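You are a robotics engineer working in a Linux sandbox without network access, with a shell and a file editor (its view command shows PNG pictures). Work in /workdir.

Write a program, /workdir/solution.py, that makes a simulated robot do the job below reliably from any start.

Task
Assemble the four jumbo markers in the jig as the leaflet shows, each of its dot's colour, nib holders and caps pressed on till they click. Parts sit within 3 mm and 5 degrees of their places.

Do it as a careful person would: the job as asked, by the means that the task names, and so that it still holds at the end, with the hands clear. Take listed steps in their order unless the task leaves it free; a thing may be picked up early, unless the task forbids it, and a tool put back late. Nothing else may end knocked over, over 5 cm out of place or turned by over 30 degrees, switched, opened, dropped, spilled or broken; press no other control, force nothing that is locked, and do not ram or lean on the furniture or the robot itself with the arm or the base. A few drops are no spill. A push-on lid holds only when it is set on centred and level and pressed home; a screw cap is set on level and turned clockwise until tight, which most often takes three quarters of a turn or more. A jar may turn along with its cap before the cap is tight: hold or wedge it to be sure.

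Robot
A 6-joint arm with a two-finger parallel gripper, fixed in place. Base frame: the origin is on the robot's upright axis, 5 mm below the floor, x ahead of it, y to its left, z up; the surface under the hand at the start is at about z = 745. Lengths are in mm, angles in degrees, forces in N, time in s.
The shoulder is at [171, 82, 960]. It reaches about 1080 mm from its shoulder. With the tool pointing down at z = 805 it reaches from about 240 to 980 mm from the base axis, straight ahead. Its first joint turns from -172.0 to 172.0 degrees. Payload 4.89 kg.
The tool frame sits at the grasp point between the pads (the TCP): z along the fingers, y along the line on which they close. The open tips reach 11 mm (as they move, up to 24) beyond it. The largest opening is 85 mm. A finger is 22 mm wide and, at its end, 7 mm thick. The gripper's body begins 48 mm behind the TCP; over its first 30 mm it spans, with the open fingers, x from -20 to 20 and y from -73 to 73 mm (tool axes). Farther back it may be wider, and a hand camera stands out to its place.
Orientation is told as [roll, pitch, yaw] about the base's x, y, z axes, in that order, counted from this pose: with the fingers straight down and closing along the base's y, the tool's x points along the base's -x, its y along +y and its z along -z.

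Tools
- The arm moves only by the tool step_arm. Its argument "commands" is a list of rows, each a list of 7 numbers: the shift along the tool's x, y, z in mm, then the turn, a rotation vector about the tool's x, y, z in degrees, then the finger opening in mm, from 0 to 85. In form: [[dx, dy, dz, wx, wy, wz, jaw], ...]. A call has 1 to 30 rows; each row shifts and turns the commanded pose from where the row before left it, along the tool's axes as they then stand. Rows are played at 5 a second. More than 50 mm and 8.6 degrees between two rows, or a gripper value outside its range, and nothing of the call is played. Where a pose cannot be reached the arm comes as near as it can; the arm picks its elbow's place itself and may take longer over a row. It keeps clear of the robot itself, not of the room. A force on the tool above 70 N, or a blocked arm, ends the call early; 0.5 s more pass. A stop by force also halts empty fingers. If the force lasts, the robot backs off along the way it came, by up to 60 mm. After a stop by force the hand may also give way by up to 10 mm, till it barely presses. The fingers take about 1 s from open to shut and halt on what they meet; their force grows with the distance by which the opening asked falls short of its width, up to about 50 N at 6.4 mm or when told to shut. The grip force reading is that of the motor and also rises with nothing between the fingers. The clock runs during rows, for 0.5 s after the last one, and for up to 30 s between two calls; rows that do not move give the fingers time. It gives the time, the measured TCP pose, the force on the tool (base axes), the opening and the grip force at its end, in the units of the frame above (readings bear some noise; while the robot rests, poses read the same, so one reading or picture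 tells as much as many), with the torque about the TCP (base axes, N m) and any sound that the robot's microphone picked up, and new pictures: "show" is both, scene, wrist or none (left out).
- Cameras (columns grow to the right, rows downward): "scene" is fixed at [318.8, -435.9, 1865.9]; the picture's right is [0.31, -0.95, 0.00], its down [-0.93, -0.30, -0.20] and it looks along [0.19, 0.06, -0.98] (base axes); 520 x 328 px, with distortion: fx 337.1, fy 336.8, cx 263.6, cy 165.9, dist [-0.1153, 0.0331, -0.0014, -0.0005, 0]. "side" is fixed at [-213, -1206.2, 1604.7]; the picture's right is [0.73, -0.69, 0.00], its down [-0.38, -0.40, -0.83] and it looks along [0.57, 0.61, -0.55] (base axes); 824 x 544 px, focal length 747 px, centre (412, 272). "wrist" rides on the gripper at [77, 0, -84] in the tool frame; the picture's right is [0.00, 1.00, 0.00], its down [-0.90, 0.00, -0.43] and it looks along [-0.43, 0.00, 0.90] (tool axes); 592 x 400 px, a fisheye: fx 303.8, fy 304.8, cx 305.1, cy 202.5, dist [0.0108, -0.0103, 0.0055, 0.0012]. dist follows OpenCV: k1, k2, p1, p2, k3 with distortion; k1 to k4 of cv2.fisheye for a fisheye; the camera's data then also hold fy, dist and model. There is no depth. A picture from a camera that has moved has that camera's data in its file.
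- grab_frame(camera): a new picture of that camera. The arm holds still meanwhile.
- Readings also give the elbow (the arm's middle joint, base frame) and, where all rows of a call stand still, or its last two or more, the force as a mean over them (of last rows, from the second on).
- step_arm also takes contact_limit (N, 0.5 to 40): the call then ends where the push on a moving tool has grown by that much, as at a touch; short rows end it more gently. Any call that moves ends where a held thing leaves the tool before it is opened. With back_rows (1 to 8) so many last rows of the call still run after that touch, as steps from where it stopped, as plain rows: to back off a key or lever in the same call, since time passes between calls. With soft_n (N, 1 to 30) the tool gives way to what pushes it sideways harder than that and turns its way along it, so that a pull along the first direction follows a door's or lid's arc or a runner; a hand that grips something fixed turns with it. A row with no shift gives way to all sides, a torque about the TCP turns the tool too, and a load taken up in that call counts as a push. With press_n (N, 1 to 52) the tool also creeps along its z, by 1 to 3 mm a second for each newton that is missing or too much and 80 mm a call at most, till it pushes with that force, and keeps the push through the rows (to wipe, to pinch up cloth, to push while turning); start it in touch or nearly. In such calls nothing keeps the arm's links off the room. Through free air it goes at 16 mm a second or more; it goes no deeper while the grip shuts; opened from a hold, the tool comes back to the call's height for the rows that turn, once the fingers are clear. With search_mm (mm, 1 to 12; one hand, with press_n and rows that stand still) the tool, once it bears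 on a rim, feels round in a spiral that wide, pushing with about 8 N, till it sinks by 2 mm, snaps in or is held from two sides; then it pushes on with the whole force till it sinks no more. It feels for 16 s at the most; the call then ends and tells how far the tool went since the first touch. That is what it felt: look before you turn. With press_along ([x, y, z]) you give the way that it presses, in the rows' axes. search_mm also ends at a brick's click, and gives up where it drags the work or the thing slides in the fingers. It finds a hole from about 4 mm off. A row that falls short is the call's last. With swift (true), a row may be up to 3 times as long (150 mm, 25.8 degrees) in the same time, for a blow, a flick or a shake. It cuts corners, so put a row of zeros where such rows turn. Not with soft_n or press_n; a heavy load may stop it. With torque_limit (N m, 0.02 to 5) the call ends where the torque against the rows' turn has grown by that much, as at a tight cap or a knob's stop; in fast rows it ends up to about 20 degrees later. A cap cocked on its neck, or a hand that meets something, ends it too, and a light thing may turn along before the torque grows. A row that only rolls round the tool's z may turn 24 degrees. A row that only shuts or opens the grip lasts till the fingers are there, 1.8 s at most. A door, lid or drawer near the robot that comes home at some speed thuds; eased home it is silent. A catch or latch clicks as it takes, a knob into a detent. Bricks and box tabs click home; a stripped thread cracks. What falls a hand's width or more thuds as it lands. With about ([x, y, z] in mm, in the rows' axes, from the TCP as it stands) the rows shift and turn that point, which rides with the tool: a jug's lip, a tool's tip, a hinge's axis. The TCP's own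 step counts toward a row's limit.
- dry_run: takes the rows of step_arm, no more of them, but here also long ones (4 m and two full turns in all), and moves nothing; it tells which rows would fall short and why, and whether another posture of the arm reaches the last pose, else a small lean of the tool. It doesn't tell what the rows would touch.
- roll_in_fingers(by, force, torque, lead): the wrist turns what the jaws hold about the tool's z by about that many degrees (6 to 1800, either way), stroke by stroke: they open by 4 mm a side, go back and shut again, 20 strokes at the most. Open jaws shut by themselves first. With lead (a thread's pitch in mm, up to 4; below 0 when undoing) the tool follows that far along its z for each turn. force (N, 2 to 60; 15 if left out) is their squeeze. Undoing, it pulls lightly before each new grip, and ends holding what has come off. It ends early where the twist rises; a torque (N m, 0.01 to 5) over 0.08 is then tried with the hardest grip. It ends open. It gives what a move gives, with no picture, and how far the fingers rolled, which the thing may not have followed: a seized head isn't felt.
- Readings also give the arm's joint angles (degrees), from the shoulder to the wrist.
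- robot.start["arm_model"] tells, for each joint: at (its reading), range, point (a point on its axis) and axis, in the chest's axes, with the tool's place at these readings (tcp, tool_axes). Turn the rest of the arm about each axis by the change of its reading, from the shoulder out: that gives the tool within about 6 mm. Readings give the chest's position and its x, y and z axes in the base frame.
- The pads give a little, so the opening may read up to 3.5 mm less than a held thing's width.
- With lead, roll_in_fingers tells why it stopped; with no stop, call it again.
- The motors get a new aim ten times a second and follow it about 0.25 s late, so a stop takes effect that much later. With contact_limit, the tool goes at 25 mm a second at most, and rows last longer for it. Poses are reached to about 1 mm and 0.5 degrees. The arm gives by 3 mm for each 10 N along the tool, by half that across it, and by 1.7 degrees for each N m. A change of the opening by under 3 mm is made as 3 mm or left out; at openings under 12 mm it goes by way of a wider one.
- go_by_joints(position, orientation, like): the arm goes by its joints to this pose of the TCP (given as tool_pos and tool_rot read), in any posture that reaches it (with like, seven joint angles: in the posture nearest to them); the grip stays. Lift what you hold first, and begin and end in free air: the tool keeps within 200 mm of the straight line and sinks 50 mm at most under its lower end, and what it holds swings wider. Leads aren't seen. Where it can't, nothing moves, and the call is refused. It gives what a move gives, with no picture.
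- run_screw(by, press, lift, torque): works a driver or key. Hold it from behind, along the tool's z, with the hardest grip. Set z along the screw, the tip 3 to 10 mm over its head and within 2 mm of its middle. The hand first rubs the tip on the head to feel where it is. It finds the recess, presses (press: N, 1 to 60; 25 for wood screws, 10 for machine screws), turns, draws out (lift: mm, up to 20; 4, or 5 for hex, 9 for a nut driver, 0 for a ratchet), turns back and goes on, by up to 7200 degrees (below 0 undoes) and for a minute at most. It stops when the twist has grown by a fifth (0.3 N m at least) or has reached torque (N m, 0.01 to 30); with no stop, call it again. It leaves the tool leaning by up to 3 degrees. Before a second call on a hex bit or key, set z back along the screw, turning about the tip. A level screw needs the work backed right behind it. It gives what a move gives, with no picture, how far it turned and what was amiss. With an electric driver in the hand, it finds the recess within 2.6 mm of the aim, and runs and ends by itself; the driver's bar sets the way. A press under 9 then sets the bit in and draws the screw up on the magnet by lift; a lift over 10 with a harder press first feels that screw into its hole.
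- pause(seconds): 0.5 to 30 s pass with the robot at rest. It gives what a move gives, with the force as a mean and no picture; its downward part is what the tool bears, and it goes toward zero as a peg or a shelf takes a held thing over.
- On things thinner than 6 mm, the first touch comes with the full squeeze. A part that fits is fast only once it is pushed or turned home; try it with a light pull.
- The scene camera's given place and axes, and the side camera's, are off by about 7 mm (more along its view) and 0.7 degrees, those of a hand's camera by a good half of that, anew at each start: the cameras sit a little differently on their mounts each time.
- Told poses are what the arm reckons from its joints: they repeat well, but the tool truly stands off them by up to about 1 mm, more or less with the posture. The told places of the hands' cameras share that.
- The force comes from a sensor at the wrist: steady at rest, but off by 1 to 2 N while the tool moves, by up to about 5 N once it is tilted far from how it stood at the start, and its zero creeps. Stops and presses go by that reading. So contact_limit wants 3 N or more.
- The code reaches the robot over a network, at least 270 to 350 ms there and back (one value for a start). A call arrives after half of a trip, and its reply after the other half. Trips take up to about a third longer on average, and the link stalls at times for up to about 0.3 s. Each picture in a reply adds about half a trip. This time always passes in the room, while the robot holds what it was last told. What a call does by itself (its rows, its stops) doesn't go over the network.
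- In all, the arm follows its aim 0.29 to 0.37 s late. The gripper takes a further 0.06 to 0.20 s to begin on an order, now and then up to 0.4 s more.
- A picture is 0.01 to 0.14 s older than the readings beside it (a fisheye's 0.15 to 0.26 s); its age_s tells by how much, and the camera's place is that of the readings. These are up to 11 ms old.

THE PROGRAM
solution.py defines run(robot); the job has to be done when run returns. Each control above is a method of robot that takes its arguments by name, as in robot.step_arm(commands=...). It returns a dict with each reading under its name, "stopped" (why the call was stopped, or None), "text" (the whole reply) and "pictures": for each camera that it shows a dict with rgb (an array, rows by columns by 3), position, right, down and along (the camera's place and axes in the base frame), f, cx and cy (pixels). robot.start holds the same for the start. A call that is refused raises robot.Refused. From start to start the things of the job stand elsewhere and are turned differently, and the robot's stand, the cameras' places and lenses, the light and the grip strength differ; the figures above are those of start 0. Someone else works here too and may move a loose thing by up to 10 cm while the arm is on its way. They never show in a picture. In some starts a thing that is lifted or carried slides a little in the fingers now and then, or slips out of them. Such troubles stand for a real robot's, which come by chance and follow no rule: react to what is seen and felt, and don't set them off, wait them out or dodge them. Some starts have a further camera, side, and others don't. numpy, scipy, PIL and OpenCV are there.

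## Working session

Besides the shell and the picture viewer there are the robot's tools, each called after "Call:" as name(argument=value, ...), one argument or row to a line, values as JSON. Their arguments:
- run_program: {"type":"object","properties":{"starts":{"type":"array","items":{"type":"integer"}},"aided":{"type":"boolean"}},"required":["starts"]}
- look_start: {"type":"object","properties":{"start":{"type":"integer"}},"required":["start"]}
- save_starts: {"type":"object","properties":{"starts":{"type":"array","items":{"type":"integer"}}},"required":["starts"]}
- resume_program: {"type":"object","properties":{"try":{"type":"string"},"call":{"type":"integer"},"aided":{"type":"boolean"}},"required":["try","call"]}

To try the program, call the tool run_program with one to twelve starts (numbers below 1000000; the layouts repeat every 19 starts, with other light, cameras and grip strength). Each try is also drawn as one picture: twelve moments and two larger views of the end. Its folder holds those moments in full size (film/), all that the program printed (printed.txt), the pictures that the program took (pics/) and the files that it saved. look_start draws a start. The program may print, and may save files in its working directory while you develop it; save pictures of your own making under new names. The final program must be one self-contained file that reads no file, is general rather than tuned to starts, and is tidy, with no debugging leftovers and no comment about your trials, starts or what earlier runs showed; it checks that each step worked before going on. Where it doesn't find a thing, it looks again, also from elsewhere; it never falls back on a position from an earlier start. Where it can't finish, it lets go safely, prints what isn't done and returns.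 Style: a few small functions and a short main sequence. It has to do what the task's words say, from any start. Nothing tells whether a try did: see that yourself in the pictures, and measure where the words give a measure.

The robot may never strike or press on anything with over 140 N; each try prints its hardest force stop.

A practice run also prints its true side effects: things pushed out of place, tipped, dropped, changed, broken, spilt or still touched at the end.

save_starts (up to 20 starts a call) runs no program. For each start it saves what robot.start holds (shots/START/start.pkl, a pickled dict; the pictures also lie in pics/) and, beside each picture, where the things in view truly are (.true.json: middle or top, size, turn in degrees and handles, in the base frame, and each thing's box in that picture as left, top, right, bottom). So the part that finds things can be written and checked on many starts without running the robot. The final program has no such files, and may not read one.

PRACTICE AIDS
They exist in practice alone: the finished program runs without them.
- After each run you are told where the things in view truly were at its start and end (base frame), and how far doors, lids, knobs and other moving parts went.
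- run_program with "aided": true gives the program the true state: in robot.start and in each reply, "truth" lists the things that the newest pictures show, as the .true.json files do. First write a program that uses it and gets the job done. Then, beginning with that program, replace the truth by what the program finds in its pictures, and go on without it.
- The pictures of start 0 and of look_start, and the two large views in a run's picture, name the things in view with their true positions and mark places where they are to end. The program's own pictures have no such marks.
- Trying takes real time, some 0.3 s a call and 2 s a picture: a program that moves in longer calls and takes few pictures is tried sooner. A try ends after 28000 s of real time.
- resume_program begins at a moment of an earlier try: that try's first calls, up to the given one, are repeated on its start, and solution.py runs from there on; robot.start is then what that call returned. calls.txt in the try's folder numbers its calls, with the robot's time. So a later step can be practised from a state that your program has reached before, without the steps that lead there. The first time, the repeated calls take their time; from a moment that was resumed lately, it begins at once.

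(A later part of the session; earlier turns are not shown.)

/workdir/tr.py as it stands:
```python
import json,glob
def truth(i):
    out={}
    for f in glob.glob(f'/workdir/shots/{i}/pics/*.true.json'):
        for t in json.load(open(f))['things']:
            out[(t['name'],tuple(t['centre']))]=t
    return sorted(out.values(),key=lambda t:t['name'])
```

View /workdir/runs/003_start15/pics/000_wrist.png

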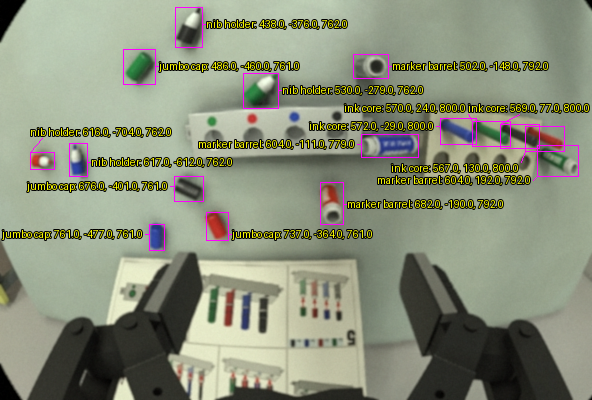

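```bash
cd /workdir; ls -R runs | head -30; python3 -c "
import pickle, cv2, numpy as np, json
ims=[]
for i in [1,2,6,9,11,12,13,17,24]:
    s=pickle.load(open(f'shots/{i}/start.pkl','rb'))
    im=s['pictures']['scene']['rgb'].copy()
    cv2.putText(im,str(i),(10,30),0,1,(255,0,0),2)
    ims.append(im)
cv2.imwrite(f'v/a.png',np.vstack([np.hstack(ims[3*k:3*k+3]) for k in range(3)])[...,::-1])
"
```

```text
runs:
003_start15

runs/003_start15:
pics

runs/003_start15/pics:
000_scene.json
000_scene.png
000_side.json
000_side.png
000_wrist.json
000_wrist.png
```

View /workdir/v/a.png

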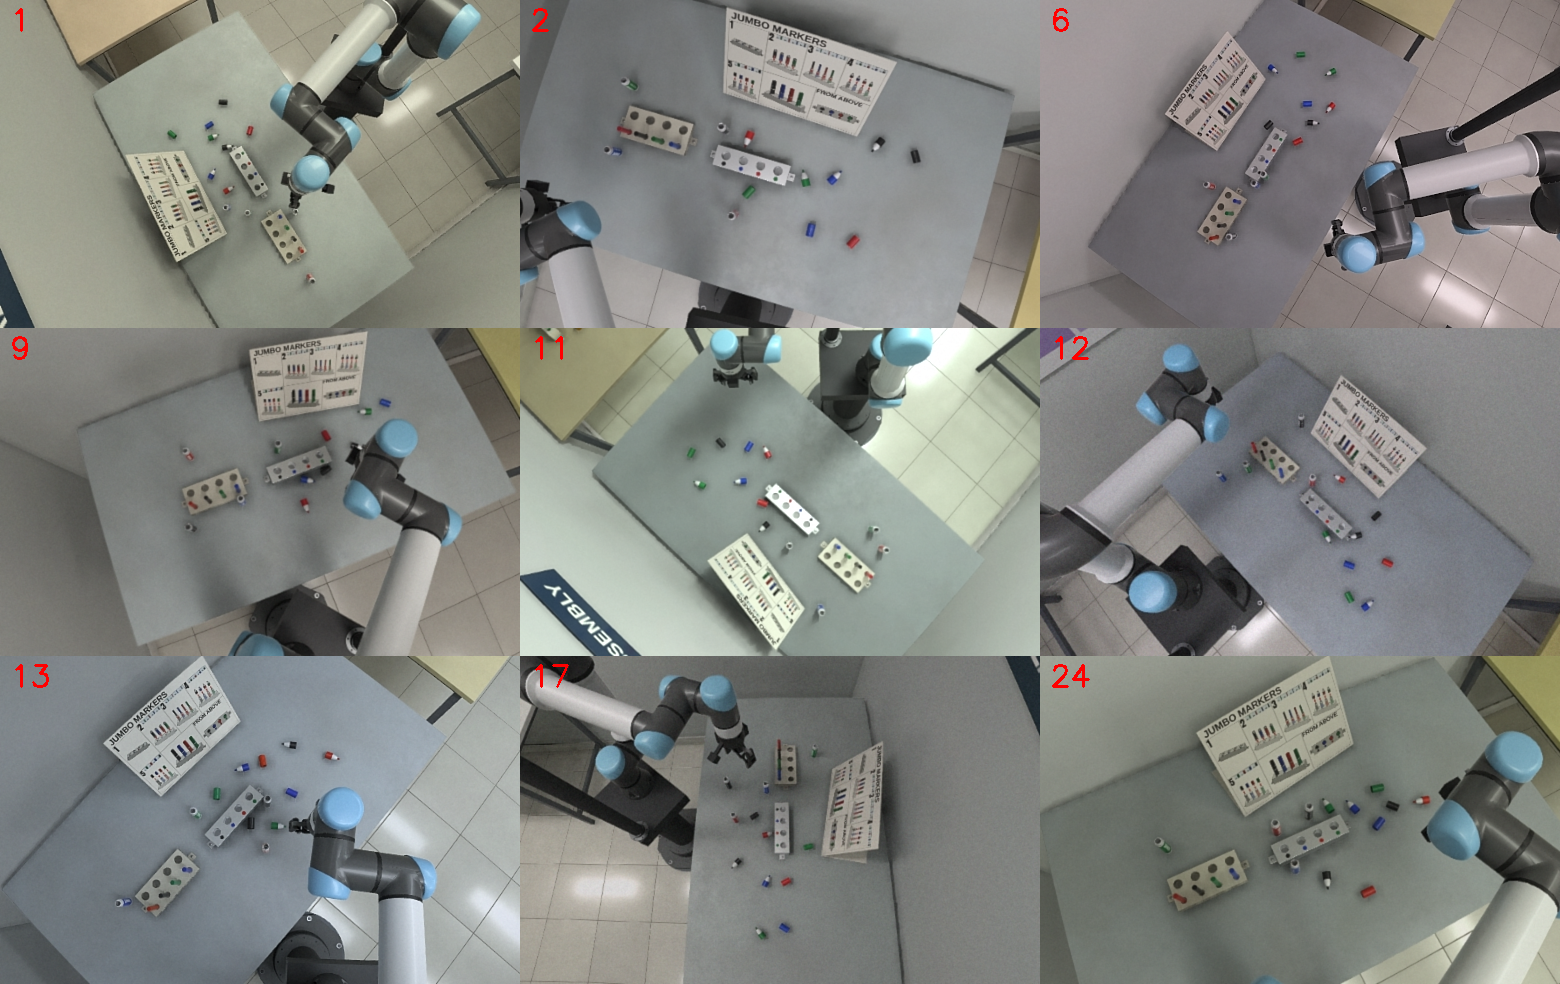

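```bash
cd /workdir
cat > base.py <<'E'
import numpy as np, pickle, os
from scipy.spatial.transform import Rotation as Rot
R0=np.diag([-1.,1,-1])
def rot_of(rpy): return Rot.from_euler('xyz',rpy,degrees=True).as_matrix()@R0
def rpy_of(R): return Rot.from_matrix(R@R0).as_euler('xyz',degrees=True)
def rv(v): return Rot.from_rotvec(np.radians(v)).as_matrix()
def down(yaw,tilt=0):
    return rv([0,0,yaw])@rv([0,-tilt,0])@R0
class Arm:
    def __init__(s,robot):
        s.r=robot; s.take(robot.start); s.jaw=85; s.n=0; s.log=[]
    def take(s,rep):
        s.rep=rep; s.p=np.array(rep['tool_pos'],float); s.R=rot_of(rep['tool_rot']); s.f=np.array(rep['wrist_force']); return rep
    def rows(s,p,R,step=45,turn=8,n=None):
        w=Rot.from_matrix(s.R.T@R).as_rotvec(degrees=True); d=np.array(p)-s.p
        n=n or max(1,int(np.ceil(max(np.linalg.norm(d)/step,np.linalg.norm(w)/turn))))
        out=[];Rk=s.R
        for k in range(n):
            out.append([*(Rk.T@d/n),*(w/n),s.jaw]); Rk=Rk@rv(w/n)
        return [[float(x) for x in r] for r in out]
    def move(s,p,R=None,jaw=None,step=45,still=0,**kw):
        if jaw is not None: s.jaw=jaw
        R=s.R if R is None else R
        rows=s.rows(p,R,step)+[[0,0,0,0,0,0,s.jaw]]*still
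        while rows:
            s.take(s.r.step_arm(commands=rows[:30],**kw)); rows=rows[30:]
            if s.rep['stopped']: break
        return s.rep
    def grip(s,jaw):
        s.jaw=jaw; return s.take(s.r.step_arm(commands=[[0,0,0,0,0,0,jaw]]))
    def say(s,tag=''):
        r=s.rep; print(tag,'t',r['clock'],r['tool_pos'],r['tool_rot'],'F',r['wrist_force'],'T',r['wrist_torque'],'o',r['opening'],r['gripper_force'],'|',r['stopped'],'|',r.get('sound',''))
    def shot(s,name,cam='wrist'):
        rep=s.r.grab_frame(camera=cam)
        pickle.dump(dict(rep=dict(rep),last=dict(s.rep)),open(name+'.pkl','wb')); return rep
E
cat > exp.py <<'E'
def run(robot):
    import sys,os,time
    print(os.getcwd(),os.listdir('.'),os.path.exists('/workdir/base.py'),sys.version,os.cpu_count())
    a=Arm(robot)
    print(robot.start.keys())
    J=np.array([620,-300,780.])
    k=0
    for p,R in [([620,-300,900],down(0)),([620,-300,860],down(0)),([620,-300,900],down(90)),([620,-300,900],down(-90)),([620,-300,880],down(0,40)),
                ([620,-300,900],down(0)),([547,-111,900],down(0)),([547,-111,850],down(0)),([600,-60,900],down(0)),([600,-60,900],down(-80)),([600,-300,950],down(0)),([531,-418,850],down(0)),([531,-418,800],down(-25)),([531,-418,830],down(65)),([437,-457,830],down(79)),([437,-457,790],down(79)),([437,-457,790],down(-101))]:
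        t=time.time()
        a.move(p,R); a.say(str(p))
        t1=time.time()
        a.take(robot.pause(seconds=0.5)); a.say('  ')
        rep=a.shot('s%02d'%k); k+=1
        print(t1-t,time.time()-t1)
    print(rep['text']); print(a.rep['text'])
    print(robot.dry_run(commands=[[-900,0,0,0,0,0,85]]))
E
cat base.py exp.py > solution.py
```

```text
(no output)
```

Call:
run_program(
  starts=[0],
  aided=true,
)

```text
start 0: the program ran to its end; ended at 74 s after 52 calls; force stops 0; side effects: none; picture: runs/004_start0/film.png
truly, at the start (base frame, mm): marker barrel middle [547.0, -111.0, 788.0], turned -58.0 degrees; ink core middle [604.0, 15.0, 796.0], turned -94.0 degrees; marker barrel middle [745.0, 65.0, 788.0], turned -145.0 degrees; ink core middle [598.0, -90.0, 796.0], turned -94.0 degrees; marker barrel middle [734.0, -346.0, 788.0], turned -70.0 degrees; ink core middle [608.0, 68.0, 796.0], turned -94.0 degrees; marker barrel middle [722.0, -91.0, 788.0], turned 163.0 degrees; ink core middle [601.0, -37.0, 796.0], turned -94.0 degrees; nib holder middle [768.0, -711.0, 757.0], turned 48.0 degrees; jumbo cap middle [437.0, -457.0, 757.0], turned -101.0 degrees; nib holder middle [531.0, -418.0, 757.0], turned -115.0 degrees; jumbo cap middle [427.0, -592.0, 757.0], turned 20.0 degrees; nib holder middle [683.0, -600.0, 757.0], turned -121.0 degrees; jumbo cap middle [624.0, -788.0, 757.0], turned 158.0 degrees; nib holder middle [492.0, -318.0, 757.0], turned -107.0 degrees; jumbo cap middle [439.0, -340.0, 757.0], turned -3.0 degrees
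truly, at the end (base frame, mm): marker barrel middle [547.0, -111.0, 788.0], turned -58.0 degrees; ink core middle [604.0, 15.0, 796.0], turned -94.0 degrees; marker barrel middle [745.0, 65.0, 788.0], turned -145.0 degrees; ink core middle [598.0, -90.0, 796.0], turned -94.0 degrees; marker barrel middle [734.0, -346.0, 788.0], turned -70.0 degrees; ink core middle [608.0, 68.0, 796.0], turned -94.0 degrees; marker barrel middle [722.0, -91.0, 788.0], turned 163.0 degrees; ink core middle [601.0, -37.0, 796.0], turned -94.0 degrees; nib holder middle [768.0, -711.0, 757.0], turned 48.0 degrees; jumbo cap middle [437.0, -457.0, 757.0], turned -101.0 degrees; nib holder middle [531.0, -418.0, 757.0], turned -115.0 degrees; jumbo cap middle [427.0, -592.0, 757.0], turned 20.0 degrees; nib holder middle [683.0, -600.0, 757.0], turned -121.0 degrees; jumbo cap middle [624.0, -788.0, 757.0], turned 158.0 degrees; nib holder middle [492.0, -318.0, 757.0], turned -107.0 degrees; jumbo cap middle [439.0, -340.0, 757.0], turned -3.0 degrees
ees; another posture of the arm reaches the last pose)", 'would fall short': "row 1 (row 1: the arm would meet the robot's body; short by 533.0 mm and 0.0 degrees; another posture of the arm reaches the last pose)", 'truth': [{'name': 'marker barrel', 'centre': [547.0, -111.0, 788.0], 'size': [25.0, 25.0, 85.0], 'yaw': -58.0, 'tilt': 0, 'foot_top_z': [745.0, 830.0]}, {'name': 'ink core', 'centre': [604.0, 15.0, 796.0], 'size': [15.0, 14.0, 92.0], 'yaw': -94.0, 'tilt': 0, 'foot_top_z': [750.0, 841.0]}, {'name': 'marker barrel', 'centre': [745.0, 65.0, 788.0], 'size': [25.0, 25.0, 85.0], 'yaw': -145.0, 'tilt': 0, 'foot_top_z': [745.0, 830.0]}, {'name': 'ink core', 'centre': [598.0, -90.0, 796.0], 'size': [15.0, 14.0, 92.0], 'yaw': -94.0, 'tilt':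 0, 'foot_top_z': [750.0, 841.0]}, {'name': 'marker barrel', 'centre': [734.0, -346.0, 788.0], 'size': [25.0, 25.0, 85.0], 'yaw': -70.0, 'tilt': 0, 'foot_top_z': [745.0, 830.0]}, {'name': 'ink core', 'centre': [608.0, 68.0, 796.0], 'size': [15.0, 14.0, 92.0], 'yaw': -94.0, 'tilt': 0, 'foot_top_z': [750.0, 841.0]}, {'name': 'marker barrel', 'centre': [722.0, -91.0, 788.0], 'size': [25.0, 25.0, 85.0], 'yaw': 163.0, 'tilt': 0, 'foot_top_z': [745.0, 830.0]}, {'name': 'ink core', 'centre': [601.0, -37.0, 796.0], 'size': [15.0, 14.0, 92.0], 'yaw': -94.0, 'tilt': 0, 'foot_top_z': [750.0, 841.0]}, {'name': 'nib holder', 'centre': [768.0, -711.0, 757.0], 'size': [25.0, 25.0, 51.0], 'yaw': 48.0, 'tilt': 90, 'foot_top_z': [745.0, 770.0]}, {'name': 'jumbo cap', 'centre': [437.0, -457.0, 757.0], 'size': [24.0, 24.0, 38.0], 'yaw': -101.0, 'tilt': 90, 'foot_top_z': [745.0, 769.0]}, {'name': 'nib holder', 'centre': [531.0, -418.0, 757.0], 'size': [25.0, 25.0, 51.0], 'yaw': -115.0, 'tilt': 90, 'foot_top_z': [745.0, 770.0]}, {'name': 'jumbo cap', 'centre': [427.0, -592.0, 757.0], 'size': [24.0, 24.0, 38.0], 'yaw': 20.0, 'tilt': 90, 'foot_top_z': [745.0, 769.0]}, {'name': 'nib holder', 'centre': [683.0, -600.0, 757.0], 'size': [25.0, 25.0, 51.0], 'yaw': -121.0, 'tilt': 90, 'foot_top_z': [745.0, 770.0]}, {'name': 'jumbo cap', 'centre': [624.0, -788.0, 757.0], 'size': [24.0, 24.0, 38.0], 'yaw': 158.0, 'tilt': 90, 'foot_top_z': [745.0, 769.0]}, {'name': 'nib holder', 'centre': [492.0, -318.0, 757.0], 'size': [25.0, 25.0, 51.0], 'yaw': -107.0, 'tilt': 90, 'foot_top_z': [745.0, 770.0]}, {'name': 'jumbo cap', 'centre': [439.0, -340.0, 757.0], 'size': [24.0, 24.0, 38.0], 'yaw': -3.0, 'tilt': 90, 'foot_top_z': [745.0, 769.0]}], 'pictures': {}}
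```

```bash
cd /workdir; ls runs/004_start0 runs/004_start0/* | head -30 | tr '\n' ' '; cut -c1-260 runs/004_start0/printed.txt | head -90; head -5 runs/004_start0/calls.txt | cut -c1-200
```

```text
runs/004_start0/calls.txt runs/004_start0/film.png runs/004_start0/printed.txt runs/004_start0/s00.pkl runs/004_start0/s01.pkl runs/004_start0/s02.pkl runs/004_start0/s03.pkl runs/004_start0/s04.pkl runs/004_start0/s05.pkl runs/004_start0/s06.pkl runs/004_start0/s07.pkl runs/004_start0/s08.pkl runs/004_start0/s09.pkl runs/004_start0/s10.pkl runs/004_start0/s11.pkl runs/004_start0/s12.pkl runs/004_start0/s13.pkl runs/004_start0/s14.pkl runs/004_start0/s15.pkl runs/004_start0/s16.pkl runs/004_start0/solution.py  runs/004_start0: calls.txt film film.png pics printed.txt s00.pkl s01.pkl /workdir/runs/004_start0 ['.link', 'solution.py', 'printed.txt', 'pics'] True 3.13.15 (main, Aug  5 2026, 12:25:43) [GCC 15.3.0] 2
dict_keys(['stopped', 'text', 'clock', 'tool_pos', 'tool_rot', 'wrist_force', 'wrist_torque', 'opening', 'gripper_force', 'joint angles', 'elbow', 'chest position', 'chest axes', 'truth', 'pictures', 'arm_model'])
[620, -300, 900] t 2.1 [619.8, -299.9, 899.7] [0.0, 0.2, -0.2] F [-0.4, 0.2, -0.1] T [-0.04, -0.04, 0.01] o 85.3 0.1 | None | 
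   t 3.4 [619.8, -300.1, 899.9] [-0.1, 0.0, -0.2] F [-0.3, 0.4, 0.1] T [-0.07, -0.01, 0.01] o 85.3 0.0 | None | 
0.8012185096740723 1.2877528667449951
[620, -300, 860] t 5.2 [620.1, -299.9, 860.1] [-0.1, 0.0, 0.3] F [0.5, 0.0, -0.1] T [0.02, 0.07, 0.01] o 85.3 0.0 | None | 
   t 6.6 [620.1, -300.0, 860.1] [-0.1, 0.0, 0.3] F [0.6, 0.0, 0.2] T [0.02, 0.08, 0.02] o 85.3 0.0 | None | 
0.5415475368499756 1.3608348369598389
[620, -300, 900] t 10.6 [620.1, -300.1, 899.8] [-0.1, 0.0, 89.8] F [0.1, -0.6, -0.1] T [0.1, 0.02, -0.01] o 85.3 0.0 | None | 
   t 12.0 [620.2, -300.1, 899.8] [-0.1, 0.0, 89.6] F [0.3, -0.2, -0.4] T [0.06, 0.04, -0.01] o 85.3 0.1 | None | 
1.2734200954437256 1.4195849895477295
[620, -300, 900] t 18.2 [620.0, -300.1, 899.8] [0.1, 0.2, -89.8] F [0.7, 0.7, -0.4] T [-0.1, 0.11, 0.0] o 85.3 0.0 | None | 
   t 19.6 [620.0, -300.1, 899.8] [0.1, 0.2, -89.7] F [0.3, 0.7, -0.3] T [-0.1, 0.05, 0.0] o 85.3 0.0 | None | 
2.0406532287597656 1.3457646369934082
[620, -300, 880] t 23.8 [620.2, -299.9, 880.1] [-0.1, -39.7, -0.2] F [0.5, 0.2, 1.1] T [0.01, 0.16, -0.03] o 85.3 0.2 | None | 
   t 25.2 [620.2, -299.9, 880.2] [0.0, -39.7, -0.3] F [0.6, 0.4, 1.2] T [-0.01, 0.18, -0.04] o 85.3 0.0 | None | 
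1.356856346130371 1.2108466625213623
[620, -300, 900] t 27.8 [619.9, -299.9, 899.6] [-0.2, -0.2, 0.0] F [-0.6, 0.3, -0.3] T [-0.02, -0.07, -0.04] o 85.3 0.1 | None | 
   t 29.2 [620.0, -299.8, 899.6] [-0.2, -0.2, 0.0] F [-0.6, 0.3, -0.3] T [-0.03, -0.07, -0.04] o 85.3 0.1 | None | 
0.7901782989501953 1.2979185581207275
[547, -111, 900] t 31.9 [546.7, -110.7, 900.4] [0.1, 0.1, -0.1] F [0.6, -0.4, -0.5] T [0.07, 0.09, 0.01] o 85.3 0.1 | None | 
   t 33.3 [546.9, -111.2, 900.4] [0.2, 0.1, -0.1] F [0.6, -0.7, -0.3] T [0.12, 0.08, 0.0] o 85.3 0.0 | None | 
0.753997802734375 1.1526999473571777
[547, -111, 850] t 35.2 [546.9, -110.7, 850.7] [-0.2, 0.1, 0.4] F [0.1, 0.5, 0.1] T [-0.06, 0.01, 0.03] o 85.3 0.1 | None | 
   t 36.6 [546.8, -110.5, 850.8] [-0.2, 0.0, 0.4] F [0.0, 0.5, 0.2] T [-0.06, 0.0, 0.02] o 85.3 0.1 | None | 
0.5607376098632812 1.2689006328582764
[600, -60, 900] t 38.6 [599.7, -60.9, 899.9] [0.2, 0.3, -0.1] F [0.7, 0.3, -0.1] T [-0.04, 0.08, -0.02] o 85.3 0.1 | None | 
   t 40.0 [599.7, -60.9, 899.8] [0.3, 0.2, -0.1] F [0.9, 0.1, -0.2] T [-0.01, 0.12, -0.02] o 85.3 0.0 | None | 
0.562985897064209 1.151425838470459
[600, -60, 900] t 43.5 [600.1, -59.8, 899.6] [0.0, -0.1, -80.0] F [-0.1, -0.2, 0.1] T [0.05, -0.04, 0.01] o 85.3 0.1 | None | 
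   t 44.9 [600.1, -59.7, 899.7] [0.0, -0.1, -79.9] F [-0.1, -0.1, -0.1] T [0.04, -0.03, 0.01] o 85.3 0.2 | None | 
1.0388414859771729 1.1699416637420654
[600, -300, 950] t 48.5 [599.1, -300.4, 950.2] [0.3, -0.1, 0.0] F [0.2, 0.0, 0.3] T [0.01, 0.04, -0.01] o 85.3 0.0 | None | 
   t 49.9 [599.2, -300.2, 950.3] [0.2, -0.1, -0.1] F [0.1, -0.1, 0.1] T [0.03, 0.02, -0.01] o 85.3 0.0 | None | 
1.1390886306762695 1.295755386352539
[531, -418, 850] t 52.2 [531.7, -418.5, 850.2] [-0.1, -0.2, 0.0] F [0.3, -0.1, 0.1] T [0.02, 0.08, 0.01] o 85.3 0.0 | None | 
   t 53.5 [531.9, -418.2, 850.4] [-0.3, -0.1, 0.0] F [0.6, -0.1, 0.3] T [0.03, 0.11, 0.01] o 85.3 0.0 | None | 
0.667957067489624 1.261061191558838
[531, -418, 800] t 56.0 [530.9, -417.9, 800.3] [0.0, 0.0, -25.1] F [0.0, -0.3, 0.6] T [0.04, 0.01, 0.02] o 85.3 0.1 | None | 
   t 57.3 [530.9, -417.7, 800.2] [0.0, 0.0, -25.0] F [0.2, -0.4, 0.7] T [0.06, 0.04, 0.01] o 85.3 0.0 | None | 
0.7326879501342773 1.1605570316314697
[531, -418, 830] t 61.4 [530.9, -417.9, 830.3] [0.1, 0.0, 64.9] F [0.2, -0.5, -0.4] T [0.06, 0.04, -0.01] o 85.3 0.1 | None | 
   t 62.7 [530.9, -417.8, 830.3] [0.1, 0.0, 64.8] F [0.5, -0.6, -0.3] T [0.07, 0.07, -0.01] o 85.3 0.1 | None | 
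1.2148306369781494 1.244140625
[437, -457, 830] t 64.8 [436.5, -457.5, 829.9] [-0.2, -0.1, 79.2] F [0.6, 0.3, 0.4] T [-0.02, 0.08, -0.01] o 85.3 0.0 | None | 
   t 66.2 [436.8, -457.3, 829.7] [-0.1, 0.0, 79.2] F [0.7, 0.3, 0.7] T [-0.02, 0.09, -0.01] o 85.3 0.1 | None | 
0.5846085548400879 1.1575663089752197
[437, -457, 790] t 68.0 [436.6, -456.9, 789.9] [-0.1, -0.1, 79.2] F [0.9, 0.2, 0.7] T [-0.01, 0.15, 0.0] o 85.3 0.1 | None | 
   t 69.4 [436.6, -456.9, 790.0] [-0.1, 0.0, 79.2] F [0.7, 0.2, 0.8] T [-0.01, 0.13, 0.02] o 85.3 0.0 | None | 
0.5492756366729736 1.1778159141540527
[437, -457, 790] t 72.0 [437.8, -456.8, 789.9] [-0.1, -0.1, 111.9] F [0.3, 0.1, 0.2] T [0.0, 0.03, 0.02] o 85.3 0.0 | None | 
   t 73.4 [437.7, -456.8, 789.9] [-0.1, -0.1, 111.8] F [0.2, 0.2, 0.2] T [-0.01, 0.03, 0.02] o 85.3 0.0 | None | 
0.771263599395752 1.3196427822113037
taken
clock: 73.4
tool_pos: [437.7, -456.8, 789.9]
tool_rot: [-0.1, -0.1, 111.8]
wrist_force: [0.2, 0.2, 0.2]
mean force: [0.26, -0.04, 0.19]
wrist_torque: [-0.01, 0.03, 0.02]
opening: 85.3
gripper_force: 0.0
joint angles: [-63.5, 30.8, 0.0, 107.6, 138.3, 89.9, -175.3]
elbow: [162.9, -191.9, 1324.8]
chest position: [0.2, 0.0, 960.0]
chest axes: [[1.0, 0.0, 0.0], [0.0, 1.0, 0.0], [0.0, 0.0, 1.0]]
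{'stopped': None, 'text': "would fall short: row 1 (row 1: the arm would meet the robot's body; short by 533.0 mm and 0.0 degrees; another posture of the arm reaches the last pose)", 'would fall short': "row 1 (row 1: the arm would meet the robot's body; short
1 2.1 s step_arm
2 3.4 s pause
3 3.8 s grab_frame
4 5.2 s step_arm
5 6.6 s pause
```

```bash
cd /workdir; cat > mont.py <<'E'
import sys,cv2,numpy as np
def mont(ims,cols,out='/workdir/v/a.png',scale=1,bgr=False):
    ims=[cv2.resize(i,None,fx=scale,fy=scale,interpolation=cv2.INTER_CUBIC) if scale!=1 else i for i in ims]
    h=max(i.shape[0] for i in ims);w=max(i.shape[1] for i in ims)
    ims=[cv2.copyMakeBorder(i,0,h-i.shape[0],0,w-i.shape[1],0) for i in ims]
    while len(ims)%cols: ims.append(ims[0]*0)
    m=np.vstack([np.hstack(ims[k:k+cols]) for k in range(0,len(ims),cols)])
    cv2.imwrite(out,m if bgr else m[...,::-1])
if __name__=='__main__':
    mont([cv2.imread(f) for f in sys.argv[3:]],int(sys.argv[1]),scale=float(sys.argv[2]),bgr=True)
E
ls runs/004_start0/pics | head -50 | tr '\n' ' '; python3 -c "
import pickle
from mont import mont
g=lambda k:pickle.load(open('runs/004_start0/s%02d.pkl'%k,'rb'))['rep']
print(g(0).keys(), g(0)['text'])
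mont([g(k)['pictures']['wrist']['rgb'] for k in [0,1,2,4,7,9,12,13,15]],3)
"
```

```text
000_scene.json 000_scene.png 000_side.json 000_side.png 000_wrist.json 000_wrist.png 003_wrist.json 003_wrist.png 007_wrist.json 007_wrist.png 011_wrist.json 011_wrist.png 015_wrist.json 015_wrist.png 019_wrist.json 019_wrist.png 023_wrist.json 023_wrist.png 026_wrist.json 026_wrist.png 030_wrist.json 030_wrist.png 033_wrist.json 033_wrist.png 037_wrist.json 037_wrist.png 041_wrist.json 041_wrist.png 044_wrist.json 044_wrist.png 048_wrist.json 048_wrist.png 052_wrist.json 052_wrist.png 055_wrist.json 055_wrist.png 059_wrist.json 059_wrist.png 063_wrist.json 063_wrist.png dict_keys(['stopped', 'text', 'taken', 'truth', 'pictures']) taken
```

View /workdir/v/a.png

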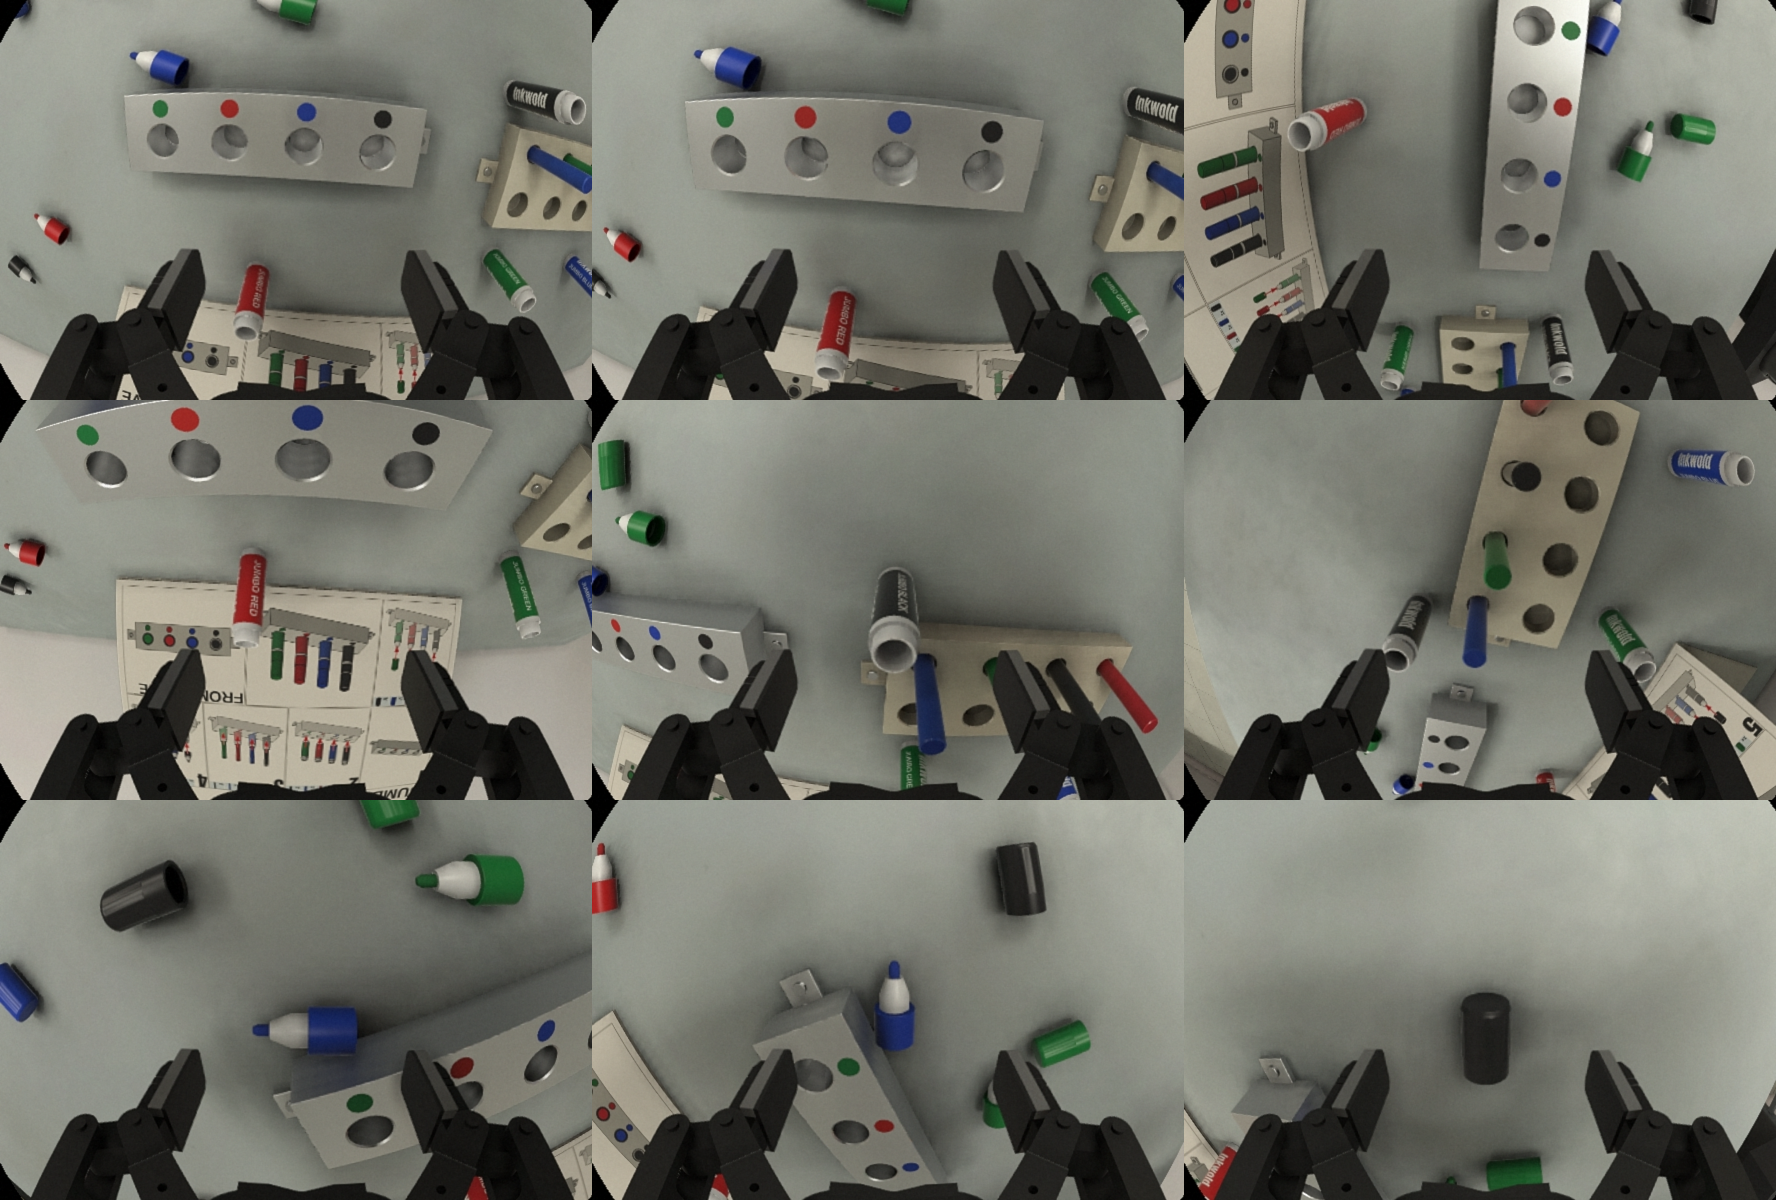

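```bash
cd /workdir; python3 -c "
import pickle,cv2
from mont import mont
g=lambda k:pickle.load(open('runs/004_start0/s%02d.pkl'%k,'rb'))['rep']['pictures']['wrist']['rgb']
c=lambda k,x,y:cv2.getRectSubPix(g(k),(130,130),(x,y))
mont([c(1,300,145),c(7,300,220),c(12,305,230),c(12,145,95),c(4,250,195),c(1,140,70),c(15,302,235),c(9,310,200)],4,scale=3.2)
"
```

```text
(no output)
```

View /workdir/v/a.png

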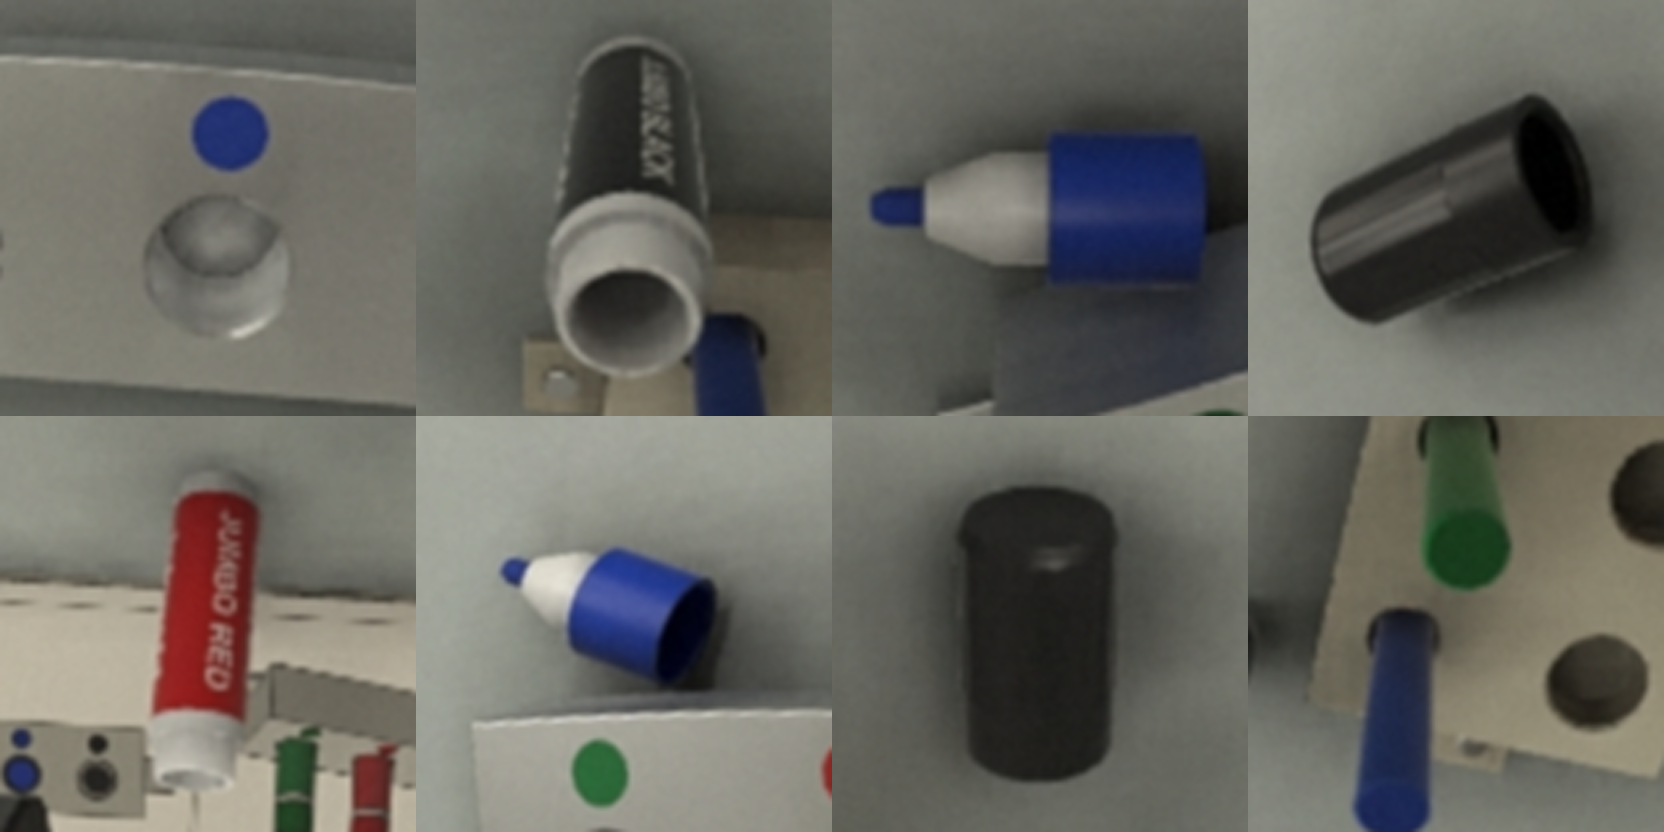

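```bash
cd /workdir; cat > cal0.py <<'E'
import pickle,cv2,numpy as np
from scipy.optimize import least_squares
from base import *
from mont import mont
class Cam:
    def __init__(s,pic,fix=np.zeros(6)):
        s.rgb=pic['rgb']; s.pic=pic
        R=np.array([pic['right'],pic['down'],pic['along']]).T
        u,_,v=np.linalg.svd(R); R=u@v
        s.p=np.array(pic['position'])+R@fix[:3]; s.R=R@rv(fix[3:])
        s.f=np.array([pic['f'],pic.get('fy',pic['f'])]); s.c=np.array([pic['cx'],pic['cy']]); s.k=np.array(pic['dist'])
    def px(s,P):
        q=(np.asarray(P,float)-s.p)@s.R
        r=np.hypot(q[...,0],q[...,1]); t=np.arctan2(r,q[...,2]); t2=t*t
        d=t*(1+t2*(s.k[0]+t2*(s.k[1]+t2*(s.k[2]+t2*s.k[3]))))
        return q[...,:2]*(d/np.maximum(r,1e-9))[...,None]*s.f+s.c
    def ray(s,uv):
        m=(np.asarray(uv,float)-s.c)/s.f; d=np.linalg.norm(m,axis=-1); t=d.copy()
        for _ in range(5):
            t2=t*t; t=d/(1+t2*(s.k[0]+t2*(s.k[1]+t2*(s.k[2]+t2*s.k[3]))))
        return np.concatenate([m*(np.sin(t)/np.maximum(d,1e-9))[...,None],np.cos(t)[...,None]],-1)@s.R.T
    def on(s,uv,z):
        r=s.ray(uv); return s.p+r*((z-s.p[2])/r[...,2])[...,None]
    def patch(s,o,u,v,a,b,res):
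        A,B=np.meshgrid(np.arange(-a,a+1e-6,res),np.arange(-b,b+1e-6,res))
        uv=s.px(np.array(o)+A[...,None]*np.array(u)+B[...,None]*np.array(v)).astype(np.float32)
        return cv2.remap(s.rgb,uv[...,0],uv[...,1],cv2.INTER_CUBIC)
def load(k,d='runs/004_start0'): return pickle.load(open(d+'/s%02d.pkl'%k,'rb'))['rep']['pictures']['wrist']
if __name__=='__main__':
    c=Cam(load(0))
    D=c.on(np.array([[382,119],[307,112],[229,108],[160,108.]]),783); print(D)
    def dot(c,P):
        for _ in range(2):
            im=c.patch(P,[1,0,0],[0,1,0],10,10,.25).astype(float)
            Y,X=np.mgrid[-10:10.01:.25,-10:10.01:.25]; r=np.hypot(X,Y)
            i=np.median(im[r<3],0); o=np.median(im[(r>8.5)&(r<10)],0)
            w=((im-o)@(i-o))/((i-o)@(i-o))>.5
            n,l=cv2.connectedComponents(w.astype(np.uint8)); w=l==l[40,40]
            P=P+[X[w].mean(),Y[w].mean(),0]
        return c.px(P),np.sqrt(w.sum()/np.pi)*.25
    fix=np.zeros(6)
    for it in range(3):
        obs=[]
        for k in [0,1,2,3,4,5,7,9,10,11,12,13]:
            c=Cam(load(k),fix)
            for j in range(4):
                u=c.px(D[j])
                if 15<u[0]<577 and 12<u[1]<(245 if not 220<u[0]<390 else 370):
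                    uv,r=dot(c,D[j])
                    if 5<r<8: obs.append((k,j,uv,r))
        pics={k:load(k) for k,_,_,_ in obs}
        def res(x):
            cs={k:Cam(p,x[:6]) for k,p in pics.items()}
            return np.concatenate([cs[k].px(x[6:].reshape(4,3)[j])-uv for k,j,uv,r in obs]+[x[:3]/30,x[3:6]/4])
        s=least_squares(res,np.r_[fix,D.ravel()],loss='soft_l1',f_scale=.5); fix=s.x[:6]; D=s.x[6:].reshape(4,3)
        print(len(obs),fix.round(2),np.sqrt(np.mean(s.fun**2)))
    print(D.round(2),np.linalg.norm(np.diff(D,axis=0),axis=1),np.median([o[3] for o in obs]))
    print([(o[0],o[1],*r.round(2).tolist()) for o,r in zip(obs,s.fun.reshape(-1,2))])
    pickle.dump((fix,D),open('cal0.pk','wb'))
E
python3 cal0.py
```

```text
[[ 575.1015202  -246.85475217  783.        ]
 [ 571.37113081 -297.60409167  783.        ]
 [ 567.19355181 -349.86215992  783.        ]
 [ 563.26253618 -401.35319933  783.        ]]
37 [-0.93  3.08 -2.48  0.02  0.24 -0.41] 0.177382306346106
39 [-0.99  2.98 -2.58 -0.01  0.25 -0.41] 0.12068358955970312
39 [-0.99  2.98 -2.59 -0.01  0.25 -0.41] 0.12021596556421162
[[ 576.85 -246.02  782.57]
 [ 573.36 -298.73  782.59]
 [ 569.87 -351.45  782.51]
 [ 566.37 -404.23  782.46]] [52.83045586 52.83598782 52.89935974] 6.401749592585065
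[(0, 0, -0.03, -0.09), (0, 1, -0.04, -0.18), (0, 2, -0.05, -0.19), (0, 3, -0.04, -0.16), (1, 0, -0.0, 0.03), (1, 1, 0.02, -0.03), (1, 2, 0.04, 0.08), (1, 3, 0.04, 0.01), (2, 0, 0.05, 0.15), (2, 1, 0.05, 0.11), (2, 2, -0.1, 0.07), (2, 3, -0.17, 0.15), (3, 0, -0.04, 0.06), (3, 1, 0.06, 0.15), (3, 2, 0.15, 0.24), (3, 3, 0.21, 0.12), (4, 0, -0.18, 0.14), (4, 1, 0.01, 0.08), (4, 2, 0.04, -0.05), (4, 3, -0.08, -0.23), (5, 0, 0.19, -0.19), (5, 1, 0.13, -0.25), (5, 2, 0.04, -0.24), (5, 3, -0.07, -0.19), (7, 0, 0.03, -0.06), (7, 1, 0.01, 0.01), (7, 2, 0.06, 0.0), (9, 0, 0.17, -0.16), (9, 1, 0.26, -0.2), (10, 0, -0.06, 0.07), (10, 1, -0.08, 0.11), (10, 2, -0.1, 0.08), (10, 3, -0.16, 0.02), (11, 3, -0.0, 0.32), (12, 1, -0.13, 0.01), (12, 3, 0.04, -0.11), (13, 1, -0.08, 0.14), (13, 2, -0.04, 0.06), (13, 3, -0.09, 0.05)]
```

```bash
cd /workdir; cat > m1.py <<'E'
from cal0 import *
fix,D=pickle.load(open('cal0.pk','rb'))
u=D[0]-D[3]; u/=np.linalg.norm(u); v=np.array([u[1],-u[0],0]); o=D.mean(0)
def grid(im,a,b,res,step=10):
    im=im.copy()
    for x in np.arange(-a//step*step,a+1,step):
        X=int(round((x+a)/res)); im[::4,X:X+1]=(255,255,0) if x else (0,255,255)
        cv2.putText(im,'%d'%x,(X+2,12),0,.4,(255,255,255),1)
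    for y in np.arange(-b//step*step,b+1,step):
        Y=int(round((y+b)/res)); im[Y:Y+1,::4]=(255,255,0) if y else (0,255,255)
        cv2.putText(im,'%d'%y,(2,Y-2),0,.4,(255,255,255),1)
    return im
if __name__=='__main__':
    ims=[grid(cv2.convertScaleAbs(Cam(load(k),fix).patch(o+20*v,u,v,140,40,1/6),alpha=1.4),140,40,1/6) for k in (1,4)]
    mont(ims,1)
E
python3 m1.py
```

```text
(no output)
```

View /workdir/v/a.png

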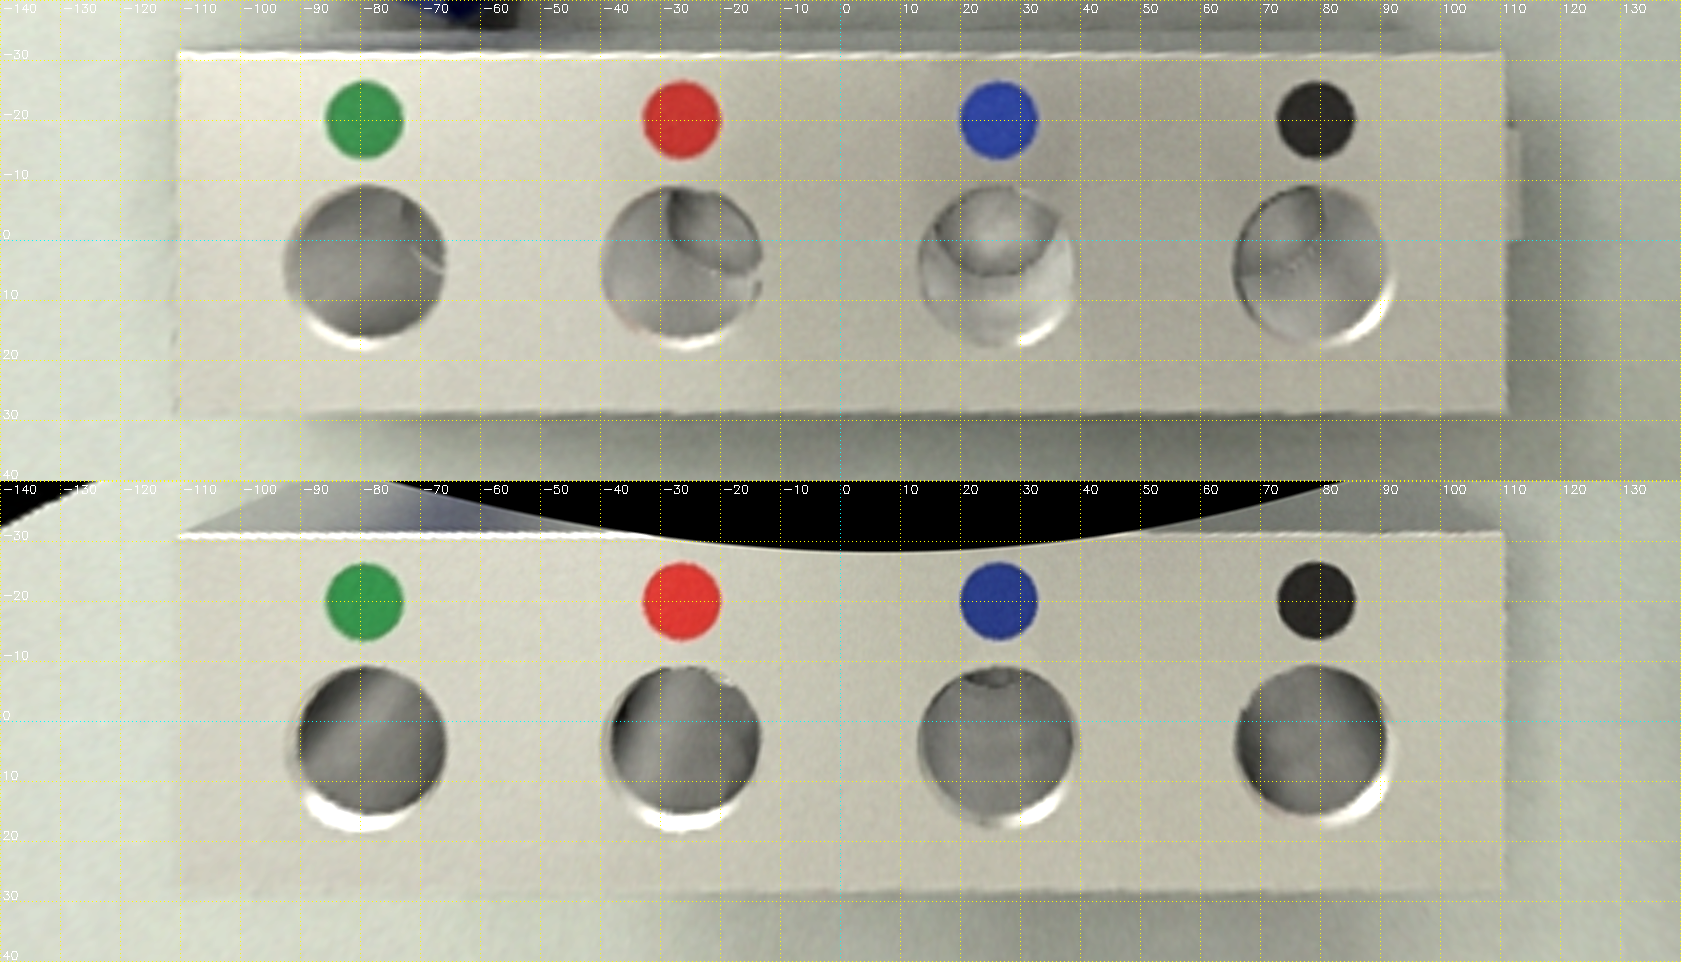

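```bash
cd /workdir; cat > m2.py <<'E'
from m1 import *
def side(k,P,a,la,lb,res=1/8):
    c=Cam(load(k),fix); P=np.array(P,float); a=np.array(a,float); b=np.cross(a,P-c.p); b/=np.linalg.norm(b)
    print(np.degrees(np.arccos(a@(P-c.p)/np.linalg.norm(P-c.p))),np.linalg.norm(P-c.p))
    return grid(cv2.convertScaleAbs(c.patch(P,a,b,la,lb,res),alpha=1.8),la,lb,res,5)
d=lambda y:[np.cos(np.radians(y)),np.sin(np.radians(y)),0]
mont([side(12,[531,-418,757.5],d(-115),50,20),side(4,[734,-346,787.5],[0,0,1],50,20),side(14,[437,-457,757],d(-101),50,20),side(13,[439,-340,757],d(-3),50,20),side(7,[608,68,795.5],[0,0,1],50,20),side(7,[547,-111,787.5],[0,0,1],50,20)],2)
E
python3 m2.py
```

```text
89.86146313446842 151.74224227444338
115.42092958102722 259.0370193146729
115.74550350377746 178.43693853798078
107.06017225259423 226.40231673744313
122.38486200271785 267.03486085890194
152.95036641210547 169.5740731123548
```

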